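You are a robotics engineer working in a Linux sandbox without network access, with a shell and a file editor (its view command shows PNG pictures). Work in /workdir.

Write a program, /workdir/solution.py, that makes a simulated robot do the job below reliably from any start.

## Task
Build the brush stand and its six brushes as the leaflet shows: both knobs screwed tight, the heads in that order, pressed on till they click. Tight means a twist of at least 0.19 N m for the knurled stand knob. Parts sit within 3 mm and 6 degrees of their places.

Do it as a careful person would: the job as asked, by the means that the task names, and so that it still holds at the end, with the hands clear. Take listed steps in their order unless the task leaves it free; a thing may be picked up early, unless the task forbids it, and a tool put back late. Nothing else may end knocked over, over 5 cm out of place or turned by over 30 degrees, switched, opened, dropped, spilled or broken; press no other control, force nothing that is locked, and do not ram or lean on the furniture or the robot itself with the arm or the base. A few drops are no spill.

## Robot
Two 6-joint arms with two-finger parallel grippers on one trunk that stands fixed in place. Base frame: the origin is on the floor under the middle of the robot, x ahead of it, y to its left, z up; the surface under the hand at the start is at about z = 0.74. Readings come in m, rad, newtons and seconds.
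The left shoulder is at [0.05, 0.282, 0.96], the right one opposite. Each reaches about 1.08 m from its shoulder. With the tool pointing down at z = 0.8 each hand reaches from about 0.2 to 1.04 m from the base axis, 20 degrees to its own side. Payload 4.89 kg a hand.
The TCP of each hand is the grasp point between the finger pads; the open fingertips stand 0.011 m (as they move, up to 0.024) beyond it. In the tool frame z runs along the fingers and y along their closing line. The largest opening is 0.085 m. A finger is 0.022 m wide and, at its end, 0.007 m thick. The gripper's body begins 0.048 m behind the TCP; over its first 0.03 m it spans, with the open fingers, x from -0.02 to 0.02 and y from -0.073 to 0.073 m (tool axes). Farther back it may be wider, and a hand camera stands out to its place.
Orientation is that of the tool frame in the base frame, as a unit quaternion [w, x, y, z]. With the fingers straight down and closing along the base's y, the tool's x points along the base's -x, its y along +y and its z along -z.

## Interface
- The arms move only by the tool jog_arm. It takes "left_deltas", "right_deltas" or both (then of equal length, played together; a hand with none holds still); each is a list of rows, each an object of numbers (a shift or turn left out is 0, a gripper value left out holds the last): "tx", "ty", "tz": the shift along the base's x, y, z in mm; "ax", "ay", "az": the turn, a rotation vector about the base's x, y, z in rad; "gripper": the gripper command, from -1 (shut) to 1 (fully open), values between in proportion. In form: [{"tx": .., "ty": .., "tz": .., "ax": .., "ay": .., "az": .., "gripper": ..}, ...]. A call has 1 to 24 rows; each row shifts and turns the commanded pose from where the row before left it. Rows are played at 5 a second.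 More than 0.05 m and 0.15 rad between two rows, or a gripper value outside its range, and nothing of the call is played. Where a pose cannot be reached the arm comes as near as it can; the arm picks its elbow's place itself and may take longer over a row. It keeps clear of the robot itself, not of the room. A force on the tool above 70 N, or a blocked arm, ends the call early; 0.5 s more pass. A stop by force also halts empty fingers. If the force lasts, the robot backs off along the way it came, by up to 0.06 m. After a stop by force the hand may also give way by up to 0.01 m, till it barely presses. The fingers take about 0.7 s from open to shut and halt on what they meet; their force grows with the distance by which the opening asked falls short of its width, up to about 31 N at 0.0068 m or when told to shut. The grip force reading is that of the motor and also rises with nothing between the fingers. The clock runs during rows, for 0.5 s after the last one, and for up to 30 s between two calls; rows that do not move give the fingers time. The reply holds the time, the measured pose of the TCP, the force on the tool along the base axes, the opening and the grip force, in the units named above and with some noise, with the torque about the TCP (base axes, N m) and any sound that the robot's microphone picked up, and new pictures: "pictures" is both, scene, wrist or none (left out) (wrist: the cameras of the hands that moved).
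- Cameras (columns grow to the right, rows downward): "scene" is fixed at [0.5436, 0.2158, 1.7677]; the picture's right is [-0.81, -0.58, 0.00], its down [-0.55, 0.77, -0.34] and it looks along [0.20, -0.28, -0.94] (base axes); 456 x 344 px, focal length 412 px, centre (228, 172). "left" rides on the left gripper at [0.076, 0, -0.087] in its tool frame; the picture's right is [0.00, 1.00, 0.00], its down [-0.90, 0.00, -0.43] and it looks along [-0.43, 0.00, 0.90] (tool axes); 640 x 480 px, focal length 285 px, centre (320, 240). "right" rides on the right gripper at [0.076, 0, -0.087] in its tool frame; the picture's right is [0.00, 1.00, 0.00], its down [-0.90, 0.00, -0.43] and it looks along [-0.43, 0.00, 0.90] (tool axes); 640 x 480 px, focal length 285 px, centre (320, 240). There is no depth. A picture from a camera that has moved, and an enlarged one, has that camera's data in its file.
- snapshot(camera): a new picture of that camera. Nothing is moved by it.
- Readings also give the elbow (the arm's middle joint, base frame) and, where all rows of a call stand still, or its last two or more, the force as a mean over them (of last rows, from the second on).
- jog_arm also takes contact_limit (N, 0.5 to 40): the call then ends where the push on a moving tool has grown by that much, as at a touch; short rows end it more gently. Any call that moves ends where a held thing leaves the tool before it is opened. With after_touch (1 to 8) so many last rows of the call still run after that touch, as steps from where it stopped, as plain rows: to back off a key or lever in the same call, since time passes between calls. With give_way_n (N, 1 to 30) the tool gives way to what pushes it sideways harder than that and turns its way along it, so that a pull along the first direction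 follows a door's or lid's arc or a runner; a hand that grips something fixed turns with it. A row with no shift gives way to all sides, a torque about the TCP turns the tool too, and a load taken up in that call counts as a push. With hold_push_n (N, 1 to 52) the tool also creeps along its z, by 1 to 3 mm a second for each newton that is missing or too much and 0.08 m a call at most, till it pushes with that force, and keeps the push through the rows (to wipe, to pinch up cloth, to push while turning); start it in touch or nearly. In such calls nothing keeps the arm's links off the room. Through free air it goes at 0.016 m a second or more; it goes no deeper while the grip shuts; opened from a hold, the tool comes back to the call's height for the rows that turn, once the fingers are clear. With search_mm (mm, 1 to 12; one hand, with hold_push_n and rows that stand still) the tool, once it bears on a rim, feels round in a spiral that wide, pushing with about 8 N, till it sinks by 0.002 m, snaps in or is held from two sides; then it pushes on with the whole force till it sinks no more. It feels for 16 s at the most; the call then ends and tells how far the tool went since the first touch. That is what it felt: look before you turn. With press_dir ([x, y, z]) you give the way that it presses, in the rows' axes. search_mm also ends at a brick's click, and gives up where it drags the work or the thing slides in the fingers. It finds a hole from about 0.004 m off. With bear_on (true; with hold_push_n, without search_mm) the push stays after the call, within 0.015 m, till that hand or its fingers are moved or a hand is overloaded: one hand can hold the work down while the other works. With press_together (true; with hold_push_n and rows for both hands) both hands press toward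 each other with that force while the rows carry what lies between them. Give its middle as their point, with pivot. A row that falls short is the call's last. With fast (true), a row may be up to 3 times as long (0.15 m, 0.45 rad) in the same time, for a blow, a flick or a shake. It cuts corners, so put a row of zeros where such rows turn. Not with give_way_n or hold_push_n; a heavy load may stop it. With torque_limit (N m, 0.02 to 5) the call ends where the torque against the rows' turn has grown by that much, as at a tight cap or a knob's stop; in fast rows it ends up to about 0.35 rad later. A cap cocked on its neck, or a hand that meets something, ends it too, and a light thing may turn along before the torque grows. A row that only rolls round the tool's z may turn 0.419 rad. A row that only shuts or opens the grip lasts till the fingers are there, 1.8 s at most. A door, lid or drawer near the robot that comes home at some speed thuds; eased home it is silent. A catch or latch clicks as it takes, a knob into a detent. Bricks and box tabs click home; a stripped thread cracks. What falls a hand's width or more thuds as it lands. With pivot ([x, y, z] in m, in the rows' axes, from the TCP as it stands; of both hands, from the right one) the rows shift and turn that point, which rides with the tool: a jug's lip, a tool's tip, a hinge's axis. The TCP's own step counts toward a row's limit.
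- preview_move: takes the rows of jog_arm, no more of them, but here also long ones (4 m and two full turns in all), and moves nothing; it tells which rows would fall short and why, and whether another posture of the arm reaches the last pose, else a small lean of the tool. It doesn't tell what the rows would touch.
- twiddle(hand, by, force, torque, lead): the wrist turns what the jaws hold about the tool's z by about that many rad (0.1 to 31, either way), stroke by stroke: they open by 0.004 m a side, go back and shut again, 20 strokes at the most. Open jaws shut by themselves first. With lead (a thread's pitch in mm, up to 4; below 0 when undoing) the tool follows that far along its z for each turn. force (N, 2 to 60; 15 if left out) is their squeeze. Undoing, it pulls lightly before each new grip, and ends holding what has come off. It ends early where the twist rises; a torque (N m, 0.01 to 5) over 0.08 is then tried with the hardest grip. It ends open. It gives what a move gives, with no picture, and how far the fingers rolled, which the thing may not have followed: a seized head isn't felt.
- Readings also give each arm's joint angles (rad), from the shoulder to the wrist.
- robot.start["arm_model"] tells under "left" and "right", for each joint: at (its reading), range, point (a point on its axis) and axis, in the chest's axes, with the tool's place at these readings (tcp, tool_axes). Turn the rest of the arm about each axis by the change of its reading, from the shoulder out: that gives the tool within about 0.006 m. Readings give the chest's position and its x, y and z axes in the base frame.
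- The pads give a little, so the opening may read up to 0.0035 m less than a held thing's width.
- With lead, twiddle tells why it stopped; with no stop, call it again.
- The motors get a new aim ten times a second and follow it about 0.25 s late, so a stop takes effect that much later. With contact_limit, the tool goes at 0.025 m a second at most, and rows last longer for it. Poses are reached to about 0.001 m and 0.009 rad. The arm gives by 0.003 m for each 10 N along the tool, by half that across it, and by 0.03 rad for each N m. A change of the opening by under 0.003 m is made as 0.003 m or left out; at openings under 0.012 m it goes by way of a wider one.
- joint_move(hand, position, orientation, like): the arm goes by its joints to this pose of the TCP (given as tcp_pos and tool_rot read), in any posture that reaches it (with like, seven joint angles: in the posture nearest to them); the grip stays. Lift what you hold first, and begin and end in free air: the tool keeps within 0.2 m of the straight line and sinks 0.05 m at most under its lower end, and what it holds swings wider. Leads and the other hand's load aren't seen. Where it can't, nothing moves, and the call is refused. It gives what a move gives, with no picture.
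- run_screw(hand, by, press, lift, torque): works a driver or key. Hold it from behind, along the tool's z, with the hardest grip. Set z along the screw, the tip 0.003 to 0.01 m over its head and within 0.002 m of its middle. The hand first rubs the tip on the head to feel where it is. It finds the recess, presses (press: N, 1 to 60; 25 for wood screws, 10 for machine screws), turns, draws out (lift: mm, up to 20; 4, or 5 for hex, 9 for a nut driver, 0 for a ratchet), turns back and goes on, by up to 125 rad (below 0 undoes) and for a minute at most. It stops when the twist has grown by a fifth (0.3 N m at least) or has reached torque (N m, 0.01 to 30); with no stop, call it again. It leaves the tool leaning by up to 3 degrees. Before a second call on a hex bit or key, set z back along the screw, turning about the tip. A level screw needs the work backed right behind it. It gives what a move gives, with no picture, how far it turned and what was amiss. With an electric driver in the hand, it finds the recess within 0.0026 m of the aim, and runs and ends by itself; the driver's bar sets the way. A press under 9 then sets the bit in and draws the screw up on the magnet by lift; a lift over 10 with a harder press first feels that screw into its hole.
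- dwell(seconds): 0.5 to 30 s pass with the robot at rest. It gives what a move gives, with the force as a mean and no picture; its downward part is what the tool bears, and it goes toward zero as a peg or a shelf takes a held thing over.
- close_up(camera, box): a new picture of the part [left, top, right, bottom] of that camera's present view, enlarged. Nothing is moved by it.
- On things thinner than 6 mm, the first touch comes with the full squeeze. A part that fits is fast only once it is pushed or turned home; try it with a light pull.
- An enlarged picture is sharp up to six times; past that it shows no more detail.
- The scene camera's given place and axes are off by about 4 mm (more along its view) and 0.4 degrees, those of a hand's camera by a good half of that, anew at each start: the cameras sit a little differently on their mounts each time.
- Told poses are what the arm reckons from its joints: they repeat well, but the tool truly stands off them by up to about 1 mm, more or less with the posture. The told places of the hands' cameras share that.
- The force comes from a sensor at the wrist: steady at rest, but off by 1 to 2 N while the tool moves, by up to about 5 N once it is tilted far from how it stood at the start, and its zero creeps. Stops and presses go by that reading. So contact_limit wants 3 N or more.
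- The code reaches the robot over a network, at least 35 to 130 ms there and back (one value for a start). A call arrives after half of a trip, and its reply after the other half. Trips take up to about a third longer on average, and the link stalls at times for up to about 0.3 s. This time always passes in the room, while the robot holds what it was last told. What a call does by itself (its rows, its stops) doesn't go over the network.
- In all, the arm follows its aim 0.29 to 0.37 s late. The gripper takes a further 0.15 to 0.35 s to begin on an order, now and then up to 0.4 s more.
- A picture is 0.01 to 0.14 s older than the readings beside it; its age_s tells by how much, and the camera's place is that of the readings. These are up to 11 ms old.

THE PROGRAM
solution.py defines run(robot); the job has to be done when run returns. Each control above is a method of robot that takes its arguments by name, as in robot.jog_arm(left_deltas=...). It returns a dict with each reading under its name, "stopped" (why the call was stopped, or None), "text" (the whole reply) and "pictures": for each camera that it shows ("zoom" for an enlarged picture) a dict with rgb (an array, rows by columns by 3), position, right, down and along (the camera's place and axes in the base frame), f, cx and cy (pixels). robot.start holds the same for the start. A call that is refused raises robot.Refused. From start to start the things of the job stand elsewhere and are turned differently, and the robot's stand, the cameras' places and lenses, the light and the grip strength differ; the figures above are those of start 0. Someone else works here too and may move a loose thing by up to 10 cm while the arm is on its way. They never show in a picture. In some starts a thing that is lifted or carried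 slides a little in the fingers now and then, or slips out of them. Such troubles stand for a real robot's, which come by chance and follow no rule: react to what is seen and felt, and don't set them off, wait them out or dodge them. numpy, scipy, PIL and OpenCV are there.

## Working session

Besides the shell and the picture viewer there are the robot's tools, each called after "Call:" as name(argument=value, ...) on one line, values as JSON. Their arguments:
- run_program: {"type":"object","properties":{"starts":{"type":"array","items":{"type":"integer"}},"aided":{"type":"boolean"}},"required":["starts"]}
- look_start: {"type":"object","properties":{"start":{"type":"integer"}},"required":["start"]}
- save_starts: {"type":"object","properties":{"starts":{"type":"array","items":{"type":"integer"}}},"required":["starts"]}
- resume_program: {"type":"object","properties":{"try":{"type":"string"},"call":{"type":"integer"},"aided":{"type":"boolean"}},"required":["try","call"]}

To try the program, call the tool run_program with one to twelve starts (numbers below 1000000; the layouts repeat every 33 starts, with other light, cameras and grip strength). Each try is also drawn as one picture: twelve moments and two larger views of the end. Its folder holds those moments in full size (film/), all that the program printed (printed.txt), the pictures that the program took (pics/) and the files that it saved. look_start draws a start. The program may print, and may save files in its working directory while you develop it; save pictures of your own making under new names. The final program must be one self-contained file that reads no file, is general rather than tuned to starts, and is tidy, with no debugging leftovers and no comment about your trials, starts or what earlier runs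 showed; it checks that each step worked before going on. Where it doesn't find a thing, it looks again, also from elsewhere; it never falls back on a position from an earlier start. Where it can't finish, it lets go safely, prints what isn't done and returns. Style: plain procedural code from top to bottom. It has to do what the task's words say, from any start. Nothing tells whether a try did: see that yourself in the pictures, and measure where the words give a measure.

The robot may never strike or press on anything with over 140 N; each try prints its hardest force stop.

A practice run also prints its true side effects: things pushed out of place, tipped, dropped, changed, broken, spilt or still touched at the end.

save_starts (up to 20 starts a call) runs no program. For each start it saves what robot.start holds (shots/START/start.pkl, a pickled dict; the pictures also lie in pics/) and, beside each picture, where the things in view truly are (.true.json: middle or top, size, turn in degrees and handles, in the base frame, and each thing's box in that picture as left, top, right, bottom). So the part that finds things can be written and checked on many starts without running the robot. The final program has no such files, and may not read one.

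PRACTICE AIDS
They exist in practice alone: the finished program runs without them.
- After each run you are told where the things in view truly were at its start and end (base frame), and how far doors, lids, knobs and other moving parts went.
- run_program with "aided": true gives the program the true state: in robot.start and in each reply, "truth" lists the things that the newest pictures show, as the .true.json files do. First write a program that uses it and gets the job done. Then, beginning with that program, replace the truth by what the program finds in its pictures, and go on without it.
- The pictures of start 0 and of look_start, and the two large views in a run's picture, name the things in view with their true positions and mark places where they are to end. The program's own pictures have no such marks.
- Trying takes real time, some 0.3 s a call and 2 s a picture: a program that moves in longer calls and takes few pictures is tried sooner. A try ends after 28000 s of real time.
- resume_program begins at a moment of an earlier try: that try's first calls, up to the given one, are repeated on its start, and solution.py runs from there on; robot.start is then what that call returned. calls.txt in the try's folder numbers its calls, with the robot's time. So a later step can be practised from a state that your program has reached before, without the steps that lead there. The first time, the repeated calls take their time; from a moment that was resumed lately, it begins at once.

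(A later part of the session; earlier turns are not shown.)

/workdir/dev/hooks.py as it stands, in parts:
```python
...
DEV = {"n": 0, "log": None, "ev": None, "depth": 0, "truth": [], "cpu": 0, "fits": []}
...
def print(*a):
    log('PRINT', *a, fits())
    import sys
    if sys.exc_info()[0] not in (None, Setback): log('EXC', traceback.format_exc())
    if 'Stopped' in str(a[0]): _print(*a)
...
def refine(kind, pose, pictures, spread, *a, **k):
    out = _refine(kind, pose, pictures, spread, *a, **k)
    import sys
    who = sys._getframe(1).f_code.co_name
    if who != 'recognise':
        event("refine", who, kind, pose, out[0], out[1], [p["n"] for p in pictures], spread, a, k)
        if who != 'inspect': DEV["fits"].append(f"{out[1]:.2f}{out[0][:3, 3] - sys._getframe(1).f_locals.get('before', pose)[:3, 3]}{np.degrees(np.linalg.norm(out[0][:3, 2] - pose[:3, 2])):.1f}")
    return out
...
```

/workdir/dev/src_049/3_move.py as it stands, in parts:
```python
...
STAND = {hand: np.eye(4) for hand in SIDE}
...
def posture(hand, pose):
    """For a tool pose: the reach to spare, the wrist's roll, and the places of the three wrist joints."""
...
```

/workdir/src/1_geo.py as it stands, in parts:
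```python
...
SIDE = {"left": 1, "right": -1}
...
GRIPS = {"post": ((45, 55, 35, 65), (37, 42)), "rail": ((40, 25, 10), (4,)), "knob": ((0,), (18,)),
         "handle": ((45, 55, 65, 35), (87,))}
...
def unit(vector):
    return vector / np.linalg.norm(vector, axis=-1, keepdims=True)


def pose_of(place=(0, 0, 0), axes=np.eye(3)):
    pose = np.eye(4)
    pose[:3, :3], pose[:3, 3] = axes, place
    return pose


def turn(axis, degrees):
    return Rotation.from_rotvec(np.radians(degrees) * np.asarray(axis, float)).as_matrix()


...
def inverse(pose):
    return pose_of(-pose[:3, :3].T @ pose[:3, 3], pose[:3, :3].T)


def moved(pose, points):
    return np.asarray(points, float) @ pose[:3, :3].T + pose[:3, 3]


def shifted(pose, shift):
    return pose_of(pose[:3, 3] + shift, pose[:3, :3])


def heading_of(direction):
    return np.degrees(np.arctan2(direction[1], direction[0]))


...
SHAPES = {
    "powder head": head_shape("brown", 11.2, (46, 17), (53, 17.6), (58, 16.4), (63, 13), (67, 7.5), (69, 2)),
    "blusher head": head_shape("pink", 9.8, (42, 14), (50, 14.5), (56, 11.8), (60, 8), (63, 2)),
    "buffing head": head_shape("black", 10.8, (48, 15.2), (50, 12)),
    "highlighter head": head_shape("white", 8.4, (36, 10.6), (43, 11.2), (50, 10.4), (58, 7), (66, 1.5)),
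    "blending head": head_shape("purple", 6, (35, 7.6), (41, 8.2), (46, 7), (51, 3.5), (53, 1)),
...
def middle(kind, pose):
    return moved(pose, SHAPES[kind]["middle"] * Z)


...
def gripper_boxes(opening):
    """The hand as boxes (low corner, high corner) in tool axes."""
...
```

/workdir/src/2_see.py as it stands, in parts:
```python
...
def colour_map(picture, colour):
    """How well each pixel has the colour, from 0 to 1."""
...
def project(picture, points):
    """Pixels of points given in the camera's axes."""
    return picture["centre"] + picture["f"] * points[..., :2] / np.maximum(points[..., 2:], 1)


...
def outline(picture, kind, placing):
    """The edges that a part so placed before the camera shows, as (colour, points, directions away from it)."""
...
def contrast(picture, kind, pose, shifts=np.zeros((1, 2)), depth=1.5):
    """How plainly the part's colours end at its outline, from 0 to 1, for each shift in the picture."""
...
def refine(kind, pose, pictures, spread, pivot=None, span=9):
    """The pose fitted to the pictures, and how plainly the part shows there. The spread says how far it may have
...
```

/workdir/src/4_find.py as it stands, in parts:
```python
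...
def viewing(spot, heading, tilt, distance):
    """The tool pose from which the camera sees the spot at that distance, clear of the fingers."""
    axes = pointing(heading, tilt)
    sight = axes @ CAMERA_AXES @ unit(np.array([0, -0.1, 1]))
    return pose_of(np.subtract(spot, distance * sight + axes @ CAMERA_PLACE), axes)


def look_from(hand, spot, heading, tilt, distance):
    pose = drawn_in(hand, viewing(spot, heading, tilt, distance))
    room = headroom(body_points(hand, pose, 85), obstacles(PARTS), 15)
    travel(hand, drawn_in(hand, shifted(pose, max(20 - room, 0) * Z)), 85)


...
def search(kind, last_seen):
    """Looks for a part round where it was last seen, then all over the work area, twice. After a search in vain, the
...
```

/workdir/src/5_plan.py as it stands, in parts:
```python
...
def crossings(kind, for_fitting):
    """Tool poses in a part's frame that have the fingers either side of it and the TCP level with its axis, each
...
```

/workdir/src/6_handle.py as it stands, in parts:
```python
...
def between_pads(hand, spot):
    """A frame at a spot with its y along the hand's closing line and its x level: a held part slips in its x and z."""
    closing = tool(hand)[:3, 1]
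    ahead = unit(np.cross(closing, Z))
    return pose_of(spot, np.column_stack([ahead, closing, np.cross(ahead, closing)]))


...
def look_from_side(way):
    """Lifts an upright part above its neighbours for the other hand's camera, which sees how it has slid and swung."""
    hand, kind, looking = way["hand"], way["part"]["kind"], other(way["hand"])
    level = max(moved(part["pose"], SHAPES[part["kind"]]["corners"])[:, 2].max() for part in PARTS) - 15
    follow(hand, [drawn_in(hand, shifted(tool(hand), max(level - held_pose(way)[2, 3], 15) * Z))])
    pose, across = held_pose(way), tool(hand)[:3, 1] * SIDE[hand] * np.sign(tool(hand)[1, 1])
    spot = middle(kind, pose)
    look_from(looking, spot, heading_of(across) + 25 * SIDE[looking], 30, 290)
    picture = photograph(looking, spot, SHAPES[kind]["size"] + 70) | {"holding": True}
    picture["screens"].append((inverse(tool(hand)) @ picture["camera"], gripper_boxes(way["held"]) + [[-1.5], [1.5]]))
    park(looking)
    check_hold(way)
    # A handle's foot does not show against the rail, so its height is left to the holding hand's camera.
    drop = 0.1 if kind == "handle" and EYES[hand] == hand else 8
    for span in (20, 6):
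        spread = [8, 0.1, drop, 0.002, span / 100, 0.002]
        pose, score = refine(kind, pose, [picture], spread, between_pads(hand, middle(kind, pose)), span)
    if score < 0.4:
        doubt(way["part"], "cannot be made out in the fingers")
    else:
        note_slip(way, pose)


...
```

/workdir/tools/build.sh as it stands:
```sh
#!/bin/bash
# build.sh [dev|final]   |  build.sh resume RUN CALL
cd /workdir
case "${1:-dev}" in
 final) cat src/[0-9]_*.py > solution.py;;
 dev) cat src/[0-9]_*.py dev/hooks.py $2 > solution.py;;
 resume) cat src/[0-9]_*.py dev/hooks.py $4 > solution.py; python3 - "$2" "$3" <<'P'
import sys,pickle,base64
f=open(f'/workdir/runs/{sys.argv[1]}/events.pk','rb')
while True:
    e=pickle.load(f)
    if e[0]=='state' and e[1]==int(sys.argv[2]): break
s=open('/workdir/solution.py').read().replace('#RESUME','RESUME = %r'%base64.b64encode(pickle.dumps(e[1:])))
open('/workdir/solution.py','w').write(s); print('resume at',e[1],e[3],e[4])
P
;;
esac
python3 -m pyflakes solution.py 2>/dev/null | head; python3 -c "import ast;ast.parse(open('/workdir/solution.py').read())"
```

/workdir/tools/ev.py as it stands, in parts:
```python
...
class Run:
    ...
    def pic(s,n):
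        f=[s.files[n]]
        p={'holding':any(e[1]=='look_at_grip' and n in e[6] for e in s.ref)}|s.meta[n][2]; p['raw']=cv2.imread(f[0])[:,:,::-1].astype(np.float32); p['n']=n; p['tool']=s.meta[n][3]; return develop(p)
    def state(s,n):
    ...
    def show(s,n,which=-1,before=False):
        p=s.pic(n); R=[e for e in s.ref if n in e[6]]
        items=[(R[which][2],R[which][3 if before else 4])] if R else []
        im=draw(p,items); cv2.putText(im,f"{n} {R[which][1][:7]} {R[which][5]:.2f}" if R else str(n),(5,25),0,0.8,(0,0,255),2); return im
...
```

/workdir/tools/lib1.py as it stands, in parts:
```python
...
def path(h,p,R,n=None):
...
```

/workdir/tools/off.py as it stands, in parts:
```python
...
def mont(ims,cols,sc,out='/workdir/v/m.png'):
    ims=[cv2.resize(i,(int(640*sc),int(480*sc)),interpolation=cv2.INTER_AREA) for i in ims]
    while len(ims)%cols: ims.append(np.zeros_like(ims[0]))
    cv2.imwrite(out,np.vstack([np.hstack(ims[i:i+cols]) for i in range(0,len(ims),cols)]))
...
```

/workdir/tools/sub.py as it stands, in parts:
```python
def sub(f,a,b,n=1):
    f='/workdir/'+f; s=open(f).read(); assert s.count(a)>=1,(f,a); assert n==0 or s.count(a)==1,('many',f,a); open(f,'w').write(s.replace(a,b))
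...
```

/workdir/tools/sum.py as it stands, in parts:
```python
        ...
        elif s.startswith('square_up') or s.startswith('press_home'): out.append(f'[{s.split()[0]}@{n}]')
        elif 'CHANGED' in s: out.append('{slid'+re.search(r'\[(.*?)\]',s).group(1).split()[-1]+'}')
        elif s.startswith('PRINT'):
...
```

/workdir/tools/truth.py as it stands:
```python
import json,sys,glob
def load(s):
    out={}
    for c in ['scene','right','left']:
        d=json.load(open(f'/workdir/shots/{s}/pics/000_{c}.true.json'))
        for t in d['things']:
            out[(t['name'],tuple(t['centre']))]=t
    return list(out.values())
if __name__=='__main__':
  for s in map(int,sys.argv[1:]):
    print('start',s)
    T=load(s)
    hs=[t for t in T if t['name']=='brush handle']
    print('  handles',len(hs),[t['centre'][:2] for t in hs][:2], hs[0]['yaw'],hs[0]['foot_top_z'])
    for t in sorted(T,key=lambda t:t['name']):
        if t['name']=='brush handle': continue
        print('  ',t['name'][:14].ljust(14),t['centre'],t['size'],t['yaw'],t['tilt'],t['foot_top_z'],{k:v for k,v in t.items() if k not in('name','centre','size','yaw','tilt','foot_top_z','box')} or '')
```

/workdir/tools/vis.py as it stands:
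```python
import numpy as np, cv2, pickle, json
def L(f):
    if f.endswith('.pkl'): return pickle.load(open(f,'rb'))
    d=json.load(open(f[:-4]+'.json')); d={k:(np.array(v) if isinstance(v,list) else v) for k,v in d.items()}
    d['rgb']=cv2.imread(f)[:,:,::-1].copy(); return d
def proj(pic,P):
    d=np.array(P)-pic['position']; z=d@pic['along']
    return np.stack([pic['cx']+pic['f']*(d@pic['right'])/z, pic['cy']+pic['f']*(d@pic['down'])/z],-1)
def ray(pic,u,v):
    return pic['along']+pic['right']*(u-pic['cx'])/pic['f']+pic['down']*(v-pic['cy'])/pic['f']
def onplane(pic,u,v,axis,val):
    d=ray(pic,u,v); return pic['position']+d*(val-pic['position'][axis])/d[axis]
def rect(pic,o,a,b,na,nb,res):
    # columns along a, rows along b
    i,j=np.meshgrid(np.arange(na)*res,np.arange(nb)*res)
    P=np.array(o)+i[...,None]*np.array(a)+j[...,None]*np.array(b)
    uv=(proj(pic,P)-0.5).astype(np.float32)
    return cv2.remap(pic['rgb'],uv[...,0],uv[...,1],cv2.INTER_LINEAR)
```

View /workdir/v/m.png

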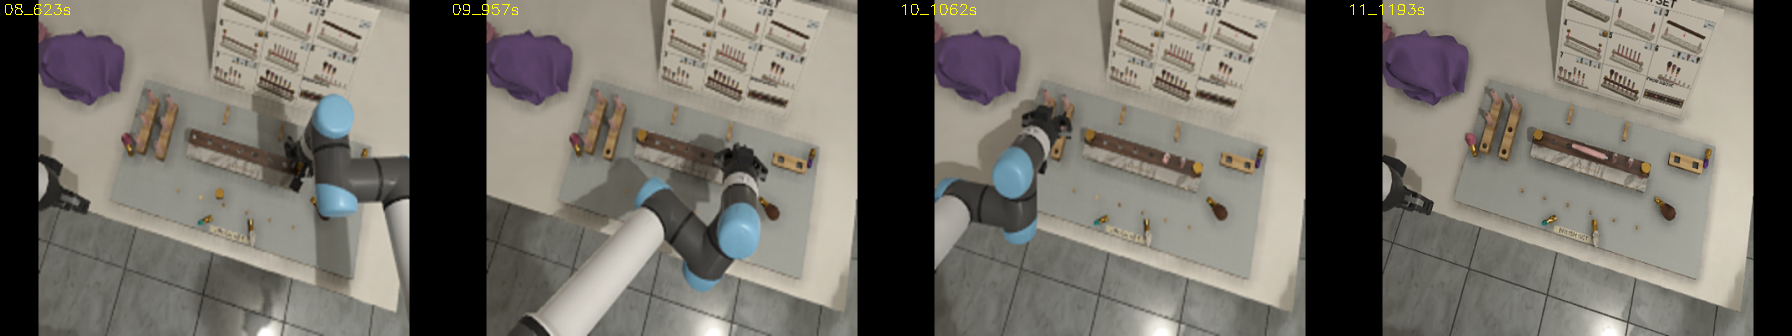

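```bash
cd /workdir; cat > /tmp/sv.py <<'E'
exec(open('/workdir/tools/ev.py').read().split("if __name__")[0])
def sidepic(r,n):
    p=r.pic(n); p['holding']=True
    return p
r=Run('050_start1049')
ns=sorted({e[6][0] for e in r.ref if e[1]=='look_from_side'})[:4]; print(ns)
ims=[r.show(n) for n in (ns[0],ns[1],ns[3])]+[cv2.cvtColor(r.pic(n)['raw'].astype(np.uint8),cv2.COLOR_RGB2BGR) for n in (ns[0],ns[1],ns[3])]
mont(ims,3,0.9)
E
python3 /tmp/sv.py
```

```text
[108, 139, 151, 194]
```

View /workdir/v/m.png

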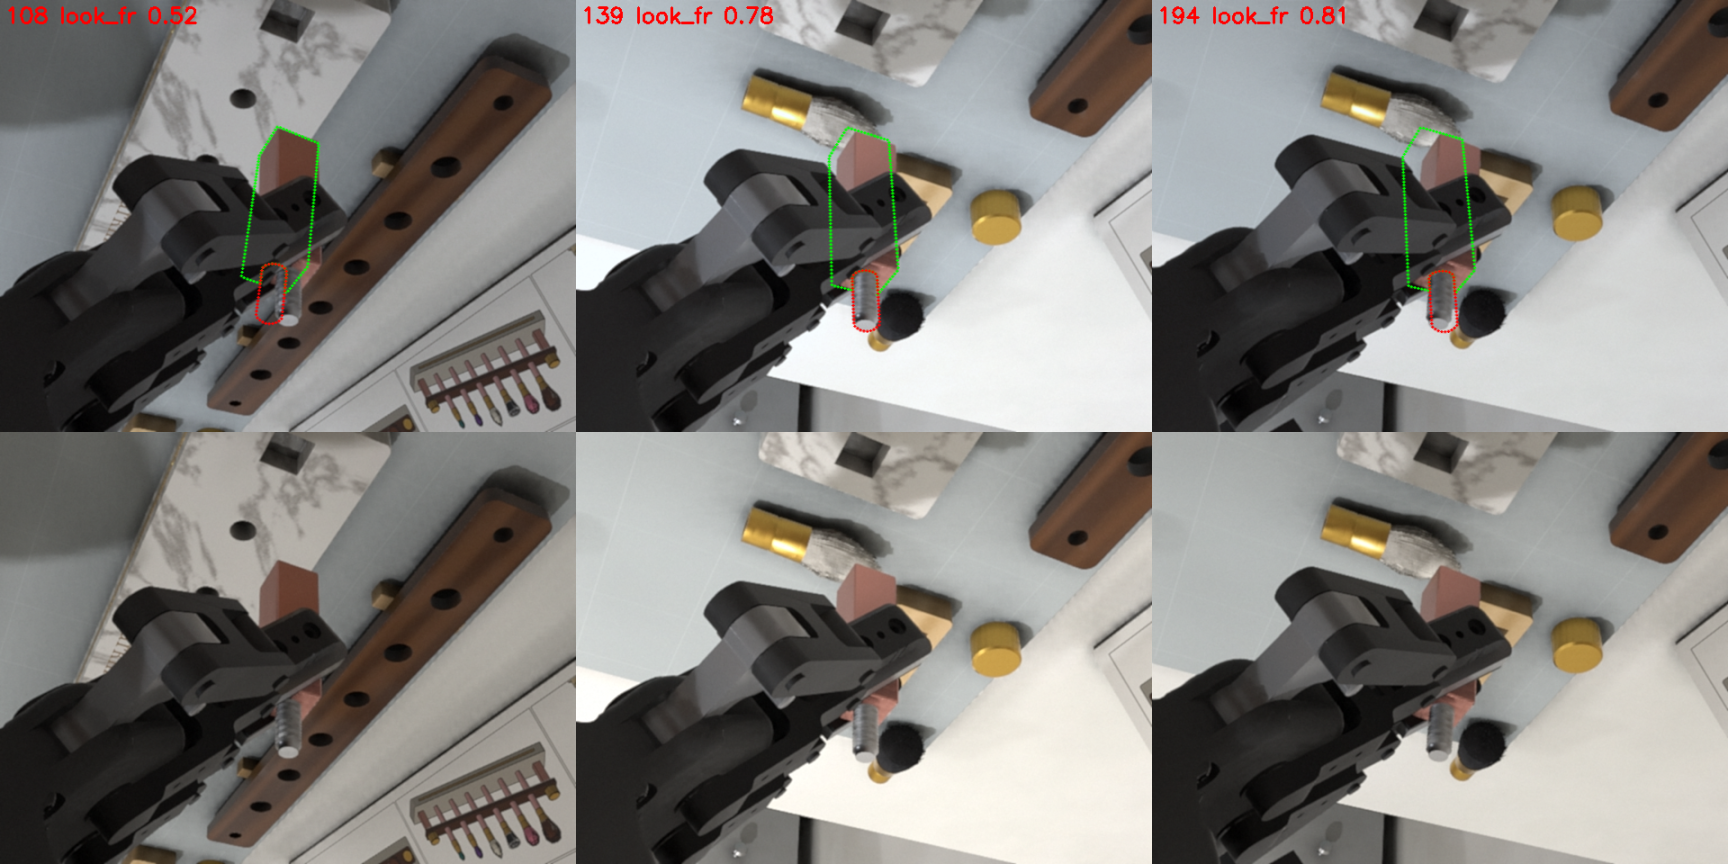

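```bash
cd /workdir; cat > tools/sideoff.py <<'E'
exec(open('/workdir/tools/ev.py').read().split("if __name__")[0])
import re
def side_cases(run):
    """(kind, picture with screens, start pose, holding tool, result pose, score)"""
    r=Run(run); out=[]; S=[e for e in r.ref if e[1]=='look_from_side']
    log=open(f'/workdir/runs/{r.run}/log.txt').read().split('\n')
    for a,b in zip(S[::2],S[1::2]):
        n=a[6][0]; p=r.pic(n); p['holding']=True
        prev=[e for e in r.ref if e[1]=='look_at_grip' and e[6][0]<n]
        if not prev or n-prev[-1][6][0]>5: continue
        g=prev[-1]; T=r.meta[g[6][0]][3]
        if r.meta[g[6][0]][2]['hand']==p['hand']: continue
        m=[l for l in log if re.match(r'\s*%d\s'%g[6][0],l) and ' grip ' in l]
        d=np.array(re.search(r'\[(.*?)\]',m[0])[1].split(),float); changed='CHANGED' in m[0]
        was=g[4][:3,3]-(0 if changed else d)
        T=shifted(T,a[3][:3,3]-was)
        p['screens'].append((inverse(T)@p['camera'],gripper_boxes(SHAPES[a[2]]['width'])+[[-1.5],[1.5]]))
        out.append(dict(run=r.run,n=n,kind=a[2],pic=p,start=a[3],tool=T,pose=b[4],score=b[5],changed=changed,drop=a[7][2]))
    return out
def pads(T,spot):
    c=T[:3,1]; a=unit(np.cross(c,Z)); return pose_of(spot,np.column_stack([a,c,np.cross(a,c)]))
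def used(c,pose,label=''):
    p=c['pic']; im=cv2.cvtColor(np.clip(p['rgb']*200,0,255).astype(np.uint8),cv2.COLOR_RGB2BGR); pl=inverse(p['camera'])@pose
    for colour,pts,_ in outline(p,c['kind'],pl):
        for u in project(p,moved(pl,pts)): cv2.circle(im,tuple(int(v) for v in u),1,(0,0,255) if colour=='steel' else (0,255,0),-1)
    cv2.putText(im,f"{c['run'][9:]} {c['n']} {contrast(p,c['kind'],pose)[0]:.2f} {label}",(5,25),0,0.8,(0,0,255),2); return im
E
cat > /tmp/sv.py <<'E'
exec(open('/workdir/tools/sideoff.py').read())
C=side_cases('050_start1049')[:2]
ims=[]
for c in C:
    ims+=[used(c,c['start'],'start'),used(c,c['pose'],'fit'),cv2.cvtColor((colour_map(c['pic'],'copper')*255).astype(np.uint8),cv2.COLOR_GRAY2BGR)]
mont(ims,3,0.9)
E
python3 /tmp/sv.py
```

```text
(no output)
```

View /workdir/v/m.png

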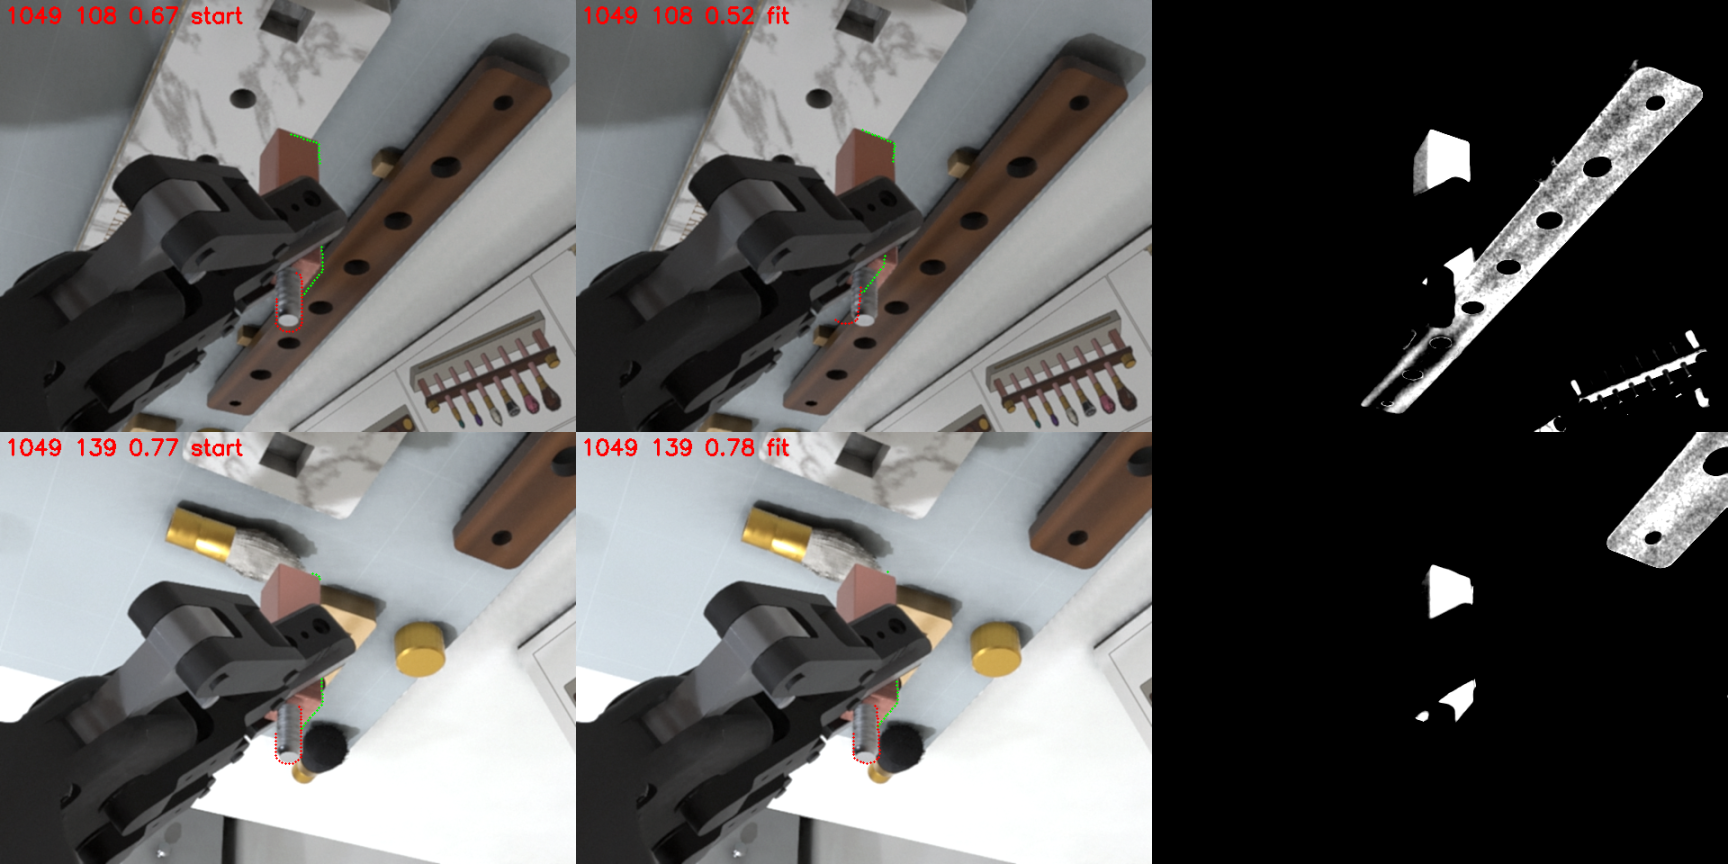

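```bash
cd /workdir; python3 /tmp/side.py handle 3 3 | cut -c1-170 | tail -32; python3 /tmp/side.py head 3 99 | cut -c1-170 | tail -28
cat > /tmp/r.py <<'E'
exec(open('/workdir/tools/off.py').read())
for y0 in (-100,0,100):
    for h in SIDE: STAND[h]=pose_of((816,y0,778))
    for looking in SIDE:
        s=SIDE[looking]
        for y,z in ((155,100),(-155,100),(0,130)):
            print(y0,looking,y,[round(posture(looking,viewing((0,y,z),-90*s+o*s,30,290))[0]) for o in (0,8,16,25)],end=' | ')
        print()
E
python3 /tmp/r.py
```

```text
332 presses [  0 330   2]
[[ 0.76 -4.58 -0.5  -1.27 -1.27]
 [ 0.84 -1.    0.   -0.4  -0.6 ]
 [ 0.89 -0.5   0.    0.   -0.2 ]
 [ 0.93  0.   -0.    0.1   0.1 ]
 [ 0.97  0.4   0.    0.3   0.5 ]
 [ 0.99  0.7   0.19  0.8   0.89]
 [ 1.    1.2   0.57  5.1   2.17]]
047_start1001 459 handle y110 n 1 ch 1 [(0.86, -4.7, 0.3, 3.3)]
321 presses [  0 292  21   1   0   3   1   3]
[[ 0.69 -2.1  -0.6  -1.76 -1.9 ]
 [ 0.74 -1.2  -0.2  -0.5  -1.  ]
 [ 0.78 -0.6   0.    0.   -0.3 ]
 [ 0.84  0.    0.    0.5   0.4 ]
 [ 0.87  0.8   0.    1.    1.  ]
 [ 0.88  1.4   0.2   1.5   1.7 ]
 [ 0.92  2.2   0.78  2.48  2.98]]
042_start346 627 highlighter head y-22 n 7 ch 0 [(0.75, -0.7, -0.9, 1.3), (0.79, 0.4, -0.4, 0.1)]
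042_start355 691 buffing head y22 n 7 ch 0 [(0.82, 0.4, -0.9, 0.5), (0.79, 0.0, -0.1, 1.1)]
042_start359 646 buffing head y22 n 7 ch 0 [(0.78, -0.0, -2.1, 2.8), (0.81, 0.5, -0.2, -0.4)]
044_start416 562 buffing head y22 n 6 ch 0 [(0.77, -0.4, 0.7, 0.9), (0.78, -0.7, 0.3, 0.8)]
045_start681 722 concealer head y-110 n 5 ch 0 [(0.86, -0.1, 0.3, -0.4), (0.85, -1.1, -0.0, 3.8)]
047_start999 750 blending head y-66 n 5 ch 0 [(0.88, -0.8, -0.1, 0.8), (0.86, -0.4, 0.4, 0.0)]
050_start1048 540 blusher head y66 n 5 ch 0 [(0.86, 0.4, 1.3, -0.1), (0.87, 0.2, 0.1, -0.1)]
-100 left 155 [105, 137, 168, 198] | -100 left -155 [8, 34, 56, 76] | -100 left 0 [59, 88, 115, 140] | 
-100 right 155 [83, 114, 141, 168] | -100 right -155 [106, 140, 173, 209] | -100 right 0 [97, 130, 161, 193] | 
0 left 155 [112, 145, 177, 211] | 0 left -155 [51, 79, 104, 127] | 0 left 0 [84, 115, 144, 173] | 
0 right 155 [51, 79, 104, 127] | 0 right -155 [112, 145, 177, 211] | 0 right 0 [84, 115, 144, 173] | 
100 left 155 [106, 140, 173, 209] | 100 left -155 [83, 114, 141, 168] | 100 left 0 [97, 130, 161, 193] | 
100 right 155 [8, 34, 56, 76] | 100 right -155 [105, 137, 168, 198] | 100 right 0 [59, 88, 115, 140] | 
```

```bash
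cd /workdir; cat > /tmp/sv2.py <<'E'
exec(open('/workdir/tools/sideoff.py').read())
def fitc(c,spans):
    pose=c['start']
    for span in spans:
        pose,score=refine(c['kind'],pose,[c['pic']],[8,.1,c['drop'],.002,span/100,.002],pads(c['tool'],middle(c['kind'],pose)),span)
    return pose,score
def d(c,pose,score): return f"{score:.2f} {(pose-c['start'])[0,3]:5.1f} {(pose-c['start'])[2,3]:5.1f} {np.degrees((pose-c['start'])[0,2]):5.1f}"
for run in sys.argv[1:]:
    for c in side_cases(os.path.basename(run)):
        a,b=fitc(c,(20,6)),fitc(c,(6,))
        if np.abs(a[0]-b[0])[:3,3].max()>1 or abs(a[0]-b[0])[0,2]>0.02 or c['changed']: print(c['run'],c['n'],c['kind'][:8],int(c['changed']),'far',d(c,*a),'| near',d(c,*b),flush=True)
E
(python3 /tmp/sv2.py runs/050_* > /tmp/a.txt 2>&1 &) ; python3 /tmp/sv2.py runs/047_start10* runs/042_start34[12] runs/042_start357 > /tmp/b.txt 2>&1; sleep 20; cat /tmp/a.txt /tmp/b.txt
```

```text
050_start1024 170 post 0 far 0.47   1.0   0.3  -5.3 | near 0.75   0.6  -0.3   0.3
050_start1024 392 handle 1 far 0.98  -2.3   0.0   0.0 | near 0.98  -2.3   0.0   0.0
050_start1027 144 post 0 far 0.50   0.2   1.1  -6.9 | near 0.73  -0.1   0.4   0.6
050_start1046 139 post 0 far 0.44   0.6   0.2  -5.7 | near 0.77   0.2  -0.3   0.2
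050_start1049 108 post 0 far 0.52  -0.1  -0.8  -5.2 | near 0.70  -0.3  -1.3   0.3
050_start1049 194 post 0 far 0.80  -3.2  -0.2   3.4 | near 0.79   2.0  -0.6  -2.2
050_start1051 110 post 0 far 0.49   0.6   1.0  -7.7 | near 0.74   0.2   0.6  -0.1
050_start1051 120 post 0 far 1.00  -0.5  -0.3   2.6 | near 1.00  -0.5  -0.5   0.9
050_start1052 108 post 0 far 0.41   1.1   1.3  -6.5 | near 0.72   0.8   0.9  -0.2
050_start1054 124 post 0 far 0.54   1.0  -0.2  -5.6 | near 0.73   0.6  -0.6   0.1
050_start1055 115 post 0 far 0.49   0.3   1.2  -7.3 | near 0.70  -0.1   0.7   0.3
047_start1001 475 handle 1 far 0.86  -4.9   0.1   3.3 | near 0.86  -4.9   0.1   3.3
047_start1002 106 post 0 far 0.49   1.0  -0.8  -5.6 | near 0.73   0.6  -1.0   0.1
047_start1007 118 post 0 far 0.47   0.2  -1.0  -5.7 | near 0.77  -0.2  -1.4  -0.1
047_start1007 433 handle 1 far 0.89  -2.9   0.0   0.9 | near 0.90  -2.9   0.0   0.9
047_start1008 171 post 0 far 1.00   6.7  -1.6 -22.3 | near 0.66   6.0  -1.4  -3.4
047_start1008 370 handle 1 far 0.94  -2.8   0.1   0.9 | near 0.94  -2.8   0.0   0.9
047_start1010 102 post 0 far 0.50   0.6  -0.7  -5.5 | near 0.86   0.5  -0.8   0.1
047_start1010 132 post 0 far 0.98   9.2  -2.5 -23.1 | near 0.40   6.2  -2.8  -1.3
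047_start1012 109 post 0 far 0.48   1.3   0.0  -5.3 | near 0.70   0.9  -0.3   0.5
047_start1012 419 handle 1 far 0.80  -4.8   0.0   1.1 | near 0.80  -4.8   0.0   1.1
042_start341 117 post 0 far 0.96   7.0  -2.0 -17.5 | near 0.65   5.8  -2.1  -7.4
042_start342 115 post 0 far 0.78   1.4   1.4 -10.5 | near 0.67   0.8   1.1  -0.1
042_start357 113 post 0 far 0.85   8.9  -5.3 -16.1 | near 0.54   7.3  -5.7  -5.9
```

```bash
cd /workdir; cat > /tmp/e.py <<'E'
exec(open('/workdir/tools/sub.py').read())
sub('src/6_handle.py','''    look_from(looking, spot, heading_of(across) + 25 * SIDE[looking], 30, 290)
''','''    # Seen aslant, a brush has no others behind it, but a post has its foot behind the knuckle.
    look_from(looking, spot, heading_of(across) + (5 if kind == "post" else 25) * SIDE[looking], 30, 290)
''')
sub('src/6_handle.py','''    for span in (20, 6):
        spread = [8, 0.1, drop, 0.002, span / 100, 0.002]
        pose, score = refine(kind, pose, [picture], spread, between_pads(hand, middle(kind, pose)), span)
    if score < 0.4:
''','''
    def fitted(guess, span):
        spread = [8, 0.1, drop, 0.002, span / 100, 0.002]
        return refine(kind, guess, [picture], spread, between_pads(hand, middle(kind, guess)), span)

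    near, far = fitted(pose, 6), fitted(fitted(pose, 20)[0], 6)
    pose, score = far if far[1] > near[1] + 0.12 else near
    if score < 0.4:
''')
s=open('/workdir/dev/hooks.py').read()
s=s.replace("    who = sys._getframe(1).f_code.co_name\n","    who = sys._getframe(1).f_code.co_name.replace('fitted', 'look_from_side')\n"); open('/workdir/dev/hooks.py','w').write(s)
E
python3 /tmp/e.py; cat > dev/x_posts.py <<'E'

_persist = persist
def persist(n, step, *a):
    if a and a[0] != "post" or step is clear_ahead: return True
    return _persist(n, step, *a)
E
tools/build.sh dev dev/x_posts.py
```

```text
(no output)
```

Call:
run_program(starts=[1049,1052,1050,1010])

```text
start 1049: the program ran to its end; ended at 210 s after 155 calls; force stops 0; side effects: none; picture: runs/051_start1049/film.png
truly, at the start (base frame, m): brush rail middle [0.921, 0.0, 0.772], turned -90.0 degrees; square stand post middle [0.886, -0.252, 0.794], turned -90.0 degrees; square stand post middle [0.886, -0.308, 0.794], turned -90.0 degrees; brush handle middle [0.766, 0.31, 0.81], turned -90.0 degrees; brush handle middle [0.766, 0.25, 0.81], turned -90.0 degrees; brush handle middle [0.826, 0.31, 0.81], turned -90.0 degrees; brush handle middle [0.826, 0.25, 0.81], turned -90.0 degrees; brush handle middle [0.886, 0.31, 0.81], turned -90.0 degrees; brush handle middle [0.886, 0.25, 0.81], turned -90.0 degrees; knurled stand knob middle [0.69, -0.27, 0.767], turned 119.0 degrees; knurled stand knob middle [0.936, -0.244, 0.767], turned 119.0 degrees; powder brush head middle [0.672, 0.282, 0.773], turned 114.0 degrees; blusher brush head middle [1.011, 0.391, 0.752], turned -154.0 degrees; buffing brush head middle [0.933, -0.359, 0.768], turned -35.0 degrees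; highlighter brush head middle [0.822, -0.217, 0.769], turned -104.0 degrees; blending brush head middle [0.651, -0.021, 0.766], turned 48.0 degrees
truly, at the end (base frame, m): brush rail middle [0.921, 0.0, 0.772], turned -90.0 degrees; square stand post middle [0.816, 0.155, 0.804], turned -90.0 degrees; square stand post middle [0.816, -0.155, 0.804], turned -91.0 degrees; brush handle middle [0.766, 0.31, 0.81], turned -90.0 degrees; brush handle middle [0.766, 0.25, 0.81], turned -90.0 degrees; brush handle middle [0.826, 0.31, 0.81], turned -90.0 degrees; brush handle middle [0.826, 0.25, 0.81], turned -90.0 degrees; brush handle middle [0.886, 0.31, 0.81], turned -90.0 degrees; brush handle middle [0.886, 0.25, 0.81], turned -90.0 degrees; knurled stand knob middle [0.69, -0.27, 0.767], turned 119.0 degrees; knurled stand knob middle [0.936, -0.244, 0.767], turned 119.0 degrees; powder brush head middle [0.672, 0.279, 0.772], turned 124.0 degrees; blusher brush head middle [1.011, 0.391, 0.752], turned -154.0 degrees; buffing brush head middle [0.933, -0.359, 0.768], turned -35.0 degrees; highlighter brush head middle [0.822, -0.217, 0.769], turned -104.0 degrees; blending brush head middle [0.651, -0.021, 0.766], turned 48.0 degrees

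start 1052: the program ran to its end; ended at 209 s after 159 calls; force stops 0; side effects: none; picture: runs/051_start1052/film.png
truly, at the start (base frame, m): brush rail middle [0.921, -0.1, 0.772], turned -90.0 degrees; square stand post middle [0.886, -0.352, 0.794], turned -90.0 degrees; square stand post middle [0.886, -0.408, 0.794], turned -90.0 degrees; brush handle middle [0.766, 0.21, 0.81], turned -90.0 degrees; brush handle middle [0.766, 0.15, 0.81], turned -90.0 degrees; brush handle middle [0.826, 0.21, 0.81], turned -90.0 degrees; brush handle middle [0.826, 0.15, 0.81], turned -90.0 degrees; brush handle middle [0.886, 0.21, 0.81], turned -90.0 degrees; brush handle middle [0.886, 0.15, 0.81], turned -90.0 degrees; knurled stand knob middle [0.631, -0.297, 0.767], turned -71.0 degrees; knurled stand knob middle [0.926, -0.489, 0.753], turned -2.0 degrees; powder brush head middle [0.638, 0.014, 0.773], turned 108.0 degrees; blusher brush head middle [0.64, -0.164, 0.77], turned -27.0 degrees; buffing brush head middle [0.798, -0.365, 0.769], turned -24.0 degrees; highlighter brush head middle [0.706, 0.037, 0.769], turned -64.0 degrees; blending brush head middle [0.651, -0.241, 0.766], turned 69.0 degrees
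truly, at the end (base frame, m): brush rail middle [0.921, -0.1, 0.772], turned -90.0 degrees; square stand post middle [0.816, 0.055, 0.804], turned -90.0 degrees; square stand post middle [0.816, -0.255, 0.804], turned -91.0 degrees; brush handle middle [0.766, 0.21, 0.81], turned -90.0 degrees; brush handle middle [0.766, 0.15, 0.81], turned -90.0 degrees; brush handle middle [0.826, 0.21, 0.81], turned -90.0 degrees; brush handle middle [0.826, 0.15, 0.81], turned -90.0 degrees; brush handle middle [0.886, 0.21, 0.81], turned -90.0 degrees; brush handle middle [0.886, 0.15, 0.81], turned -90.0 degrees; knurled stand knob middle [0.631, -0.297, 0.767], turned -71.0 degrees; knurled stand knob middle [0.926, -0.489, 0.753], turned -2.0 degrees; powder brush head middle [0.634, 0.014, 0.772], turned 143.0 degrees; blusher brush head middle [0.64, -0.164, 0.77], turned -27.0 degrees; buffing brush head middle [0.798, -0.365, 0.769], turned -24.0 degrees; highlighter brush head middle [0.706, 0.037, 0.769], turned -64.0 degrees; blending brush head middle [0.651, -0.241, 0.766], turned 69.0 degrees

start 1050: the program ran to its end; ended at 215 s after 163 calls; force stops 0; side effects: none; picture: runs/051_start1050/film.png
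truly, at the start (base frame, m): brush rail middle [0.921, 0.1, 0.772], turned -90.0 degrees; square stand post middle [0.886, -0.152, 0.794], turned -90.0 degrees; square stand post middle [0.886, -0.208, 0.794], turned -90.0 degrees; brush handle middle [0.766, 0.41, 0.81], turned -90.0 degrees; brush handle middle [0.766, 0.35, 0.81], turned -90.0 degrees; brush handle middle [0.826, 0.41, 0.81], turned -90.0 degrees; brush handle middle [0.826, 0.35, 0.81], turned -90.0 degrees; brush handle middle [0.886, 0.41, 0.81], turned -90.0 degrees; brush handle middle [0.886, 0.35, 0.81], turned -90.0 degrees; knurled stand knob middle [0.714, 0.153, 0.767], turned -81.0 degrees; knurled stand knob middle [0.678, -0.057, 0.767], turned -10.0 degrees; powder brush head middle [0.755, -0.14, 0.772], turned -1.0 degrees; blusher brush head middle [0.764, 0.454, 0.77], turned 153.0 degrees; buffing brush head middle [0.594, -0.057, 0.76], turned 158.0 degrees; highlighter brush head middle [0.643, 0.04, 0.769], turned 92.0 degrees; blending brush head middle [0.913, -0.241, 0.766], turned 82.0 degrees
truly, at the end (base frame, m): brush rail middle [0.921, 0.1, 0.772], turned -90.0 degrees; square stand post middle [0.816, 0.255, 0.804], turned -90.0 degrees; square stand post middle [0.816, -0.055, 0.804], turned -90.0 degrees; brush handle middle [0.766, 0.41, 0.81], turned -90.0 degrees; brush handle middle [0.766, 0.35, 0.81], turned -90.0 degrees; brush handle middle [0.826, 0.41, 0.81], turned -90.0 degrees; brush handle middle [0.826, 0.35, 0.81], turned -90.0 degrees; brush handle middle [0.886, 0.41, 0.81], turned -90.0 degrees; brush handle middle [0.886, 0.35, 0.81], turned -90.0 degrees; knurled stand knob middle [0.714, 0.153, 0.767], turned -81.0 degrees;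 knurled stand knob middle [0.678, -0.057, 0.767], turned -10.0 degrees; powder brush head middle [0.755, -0.14, 0.772], turned -1.0 degrees; blusher brush head middle [0.764, 0.454, 0.77], turned 153.0 degrees; buffing brush head middle [0.594, -0.057, 0.76], turned 158.0 degrees; highlighter brush head middle [0.643, 0.04, 0.769], turned 92.0 degrees; blending brush head middle [0.913, -0.241, 0.766], turned 82.0 degrees

start 1010: the program ran to its end; ended at 214 s after 141 calls; force stops 0; side effects: none; picture: runs/051_start1010/film.png
truly, at the start (base frame, m): brush rail middle [0.921, 0.1, 0.772], turned -90.0 degrees; square stand post middle [0.886, -0.152, 0.794], turned -90.0 degrees; square stand post middle [0.886, -0.208, 0.794], turned -90.0 degrees; brush handle middle [0.766, 0.41, 0.81], turned -90.0 degrees; brush handle middle [0.766, 0.35, 0.81], turned -90.0 degrees; brush handle middle [0.826, 0.41, 0.81], turned -90.0 degrees; brush handle middle [0.826, 0.35, 0.81], turned -90.0 degrees; brush handle middle [0.886, 0.41, 0.81], turned -90.0 degrees; brush handle middle [0.886, 0.35, 0.81], turned -90.0 degrees; knurled stand knob middle [0.833, -0.168, 0.767], turned -151.0 degrees; knurled stand knob middle [0.716, -0.237, 0.767], turned -159.0 degrees; powder brush head middle [0.641, 0.339, 0.773], turned -110.0 degrees; blusher brush head middle [0.912, 0.313, 0.77], turned 41.0 degrees; buffing brush head middle [0.798, -0.388, 0.752], turned 115.0 degrees; highlighter brush head middle [0.643, 0.399, 0.769], turned -26.0 degrees; blending brush head middle [0.771, -0.216, 0.766], turned 17.0 degrees
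truly, at the end (base frame, m): brush rail middle [0.921, 0.1, 0.772], turned -90.0 degrees; square stand post middle [0.816, 0.255, 0.804], turned -90.0 degrees; square stand post middle [0.816, -0.055, 0.804], turned -90.0 degrees; brush handle middle [0.766, 0.41, 0.81], turned -90.0 degrees; brush handle middle [0.766, 0.35, 0.81], turned -90.0 degrees; brush handle middle [0.826, 0.41, 0.81], turned -90.0 degrees; brush handle middle [0.826, 0.35, 0.81], turned -90.0 degrees; brush handle middle [0.886, 0.41, 0.81], turned -90.0 degrees; brush handle middle [0.886, 0.35, 0.81], turned -90.0 degrees; knurled stand knob middle [0.833, -0.168, 0.767], turned -151.0 degrees; knurled stand knob middle [0.716, -0.237, 0.767], turned -159.0 degrees; powder brush head middle [0.64, 0.339, 0.773], turned -123.0 degrees; blusher brush head middle [0.912, 0.313, 0.77], turned 41.0 degrees; buffing brush head middle [0.798, -0.388, 0.752], turned 115.0 degrees; highlighter brush head middle [0.643, 0.399, 0.769], turned -26.0 degrees; blending brush head middle [0.771, -0.216, 0.766], turned 17.0 degrees
```

```bash
cd /workdir; grep -h "side post\|press ->\|CHANGED\|PRINT" runs/051_*/log.txt | cut -c1-130; cat > /tmp/sv.py <<'E'
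exec(open('/workdir/tools/ev.py').read().split("if __name__")[0])
ims=[]
for run in ('051_start1049','051_start1050','051_start1010'):
    r=Run(run)
    ims+=[r.show(n) for n in sorted({e[6][0] for e in r.ref if e[1]=='look_from_side'})[:2]]
mont(ims,3,0.8)
E
python3 /tmp/sv.py
```

```text
  99    139  side post ['0.91', '0.62', '0.91'] [ 0.2 -0.   0. ] swing-0.2
 103    147  press -> [  0.2 155.   -9.8] h167 l0.6 F[ 0.8  0.3 10.5] open16.0 
 128    190  side post ['0.92', '0.92', '0.94'] [-0.3  0.  -0.5] swing-0.5
 133    198  press -> [   0.2 -155.    -9.4] h5 l0.4 F[-1.8  1.1  0.3] open16.0 
 108    127  grip CHANGED 0.95[ 0.   0.2 -1.9]0.0 [  0.3 154.5  17.1] h89 l0.3
 112    137  side post ['0.92', '0.74', '0.74'] [0.2 0.  0.4] swing-0.1
 117    146  press -> [  0.1 155.   -9.6] h-171 l0.3 F[-1.5 -1.4 11. ] open16.0 
 143    186  side post ['0.90', '0.72', '0.72'] [ 0.8 -0.  -0.1] swing-0.4
 147    194  press -> [   0.3 -154.8   -9.8] h-158 l0.3 F[-0.1 -0.8 10.2] open16.0 
 119    141  side post ['0.94', '0.66', '0.94'] [ 0.8  0.  -0.6] swing0.1
 125    150  press -> [  0.2 155.4 -10.4] h156 l0.2 F[-0.6 -0.6 10. ] open15.9 
 150    191  side post ['0.92', '0.92', '0.91'] [ 0.7 -0.  -0.2] swing-0.7
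 154    199  press -> [  -0.1 -154.7   -9.8] h154 l0.2 F[-2.6 -2.5 10.2] open15.9 
 118    139  side post ['0.92', '0.76', '0.76'] [0.7 0.  1. ] swing-0.2
 123    147  press -> [ -0.3 155.4  -8.8] h-125 l0.6 F[-2.4 -0.7 10.2] open15.9 
 147    186  side post ['0.91', '0.91', '0.91'] [ 1.2  0.  -0.1] swing-0.5
 151    194  press -> [   0.4 -154.7   -9.7] h139 l0.1 F[-2.6 -0.5 10.6] open15.9 
```

View /workdir/v/m.png

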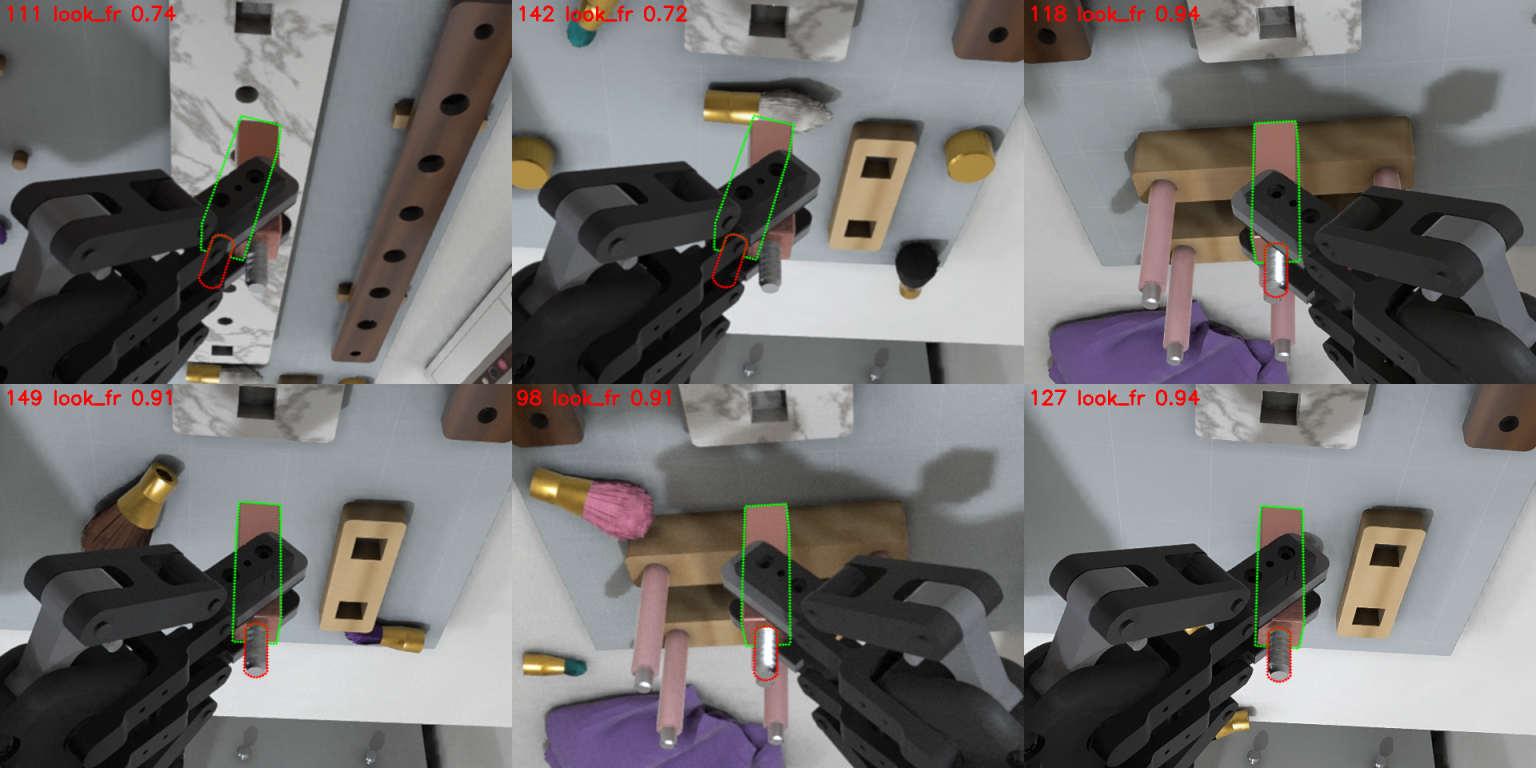

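```bash
cd /workdir; cat > dev/x_swing.py <<'E'

_persist = persist
def persist(n, step, *a):
    if a and a[0] != "post" or step is clear_ahead: return True
    if a:
        DEV["swing"] = int(np.random.default_rng(DEV["n"]).choice([8, 13, 18, 23, 28]))
        GRIPS["post"] = ((45 - DEV["swing"],), (40,)); crossings.cache_clear()
    return _persist(n, step, *a)
_take = take
def take(part, way):
    _take(part, way)
    pivot = pose_of(moved(way["grip"], 40 * Z))
    for s in (1, -1):
        g = shifted(pivot @ pose_of(axes=turn(Y, s * DEV["swing"])) @ inverse(pivot) @ way["grip"], -2 * Z)
        if abs(np.degrees(np.arccos(-g[2, 2])) - 45) < 3: way["grip"] = g; log('PRINT false swing', DEV["swing"]); break
E
tools/build.sh dev dev/x_swing.py
```

```text
(no output)
```

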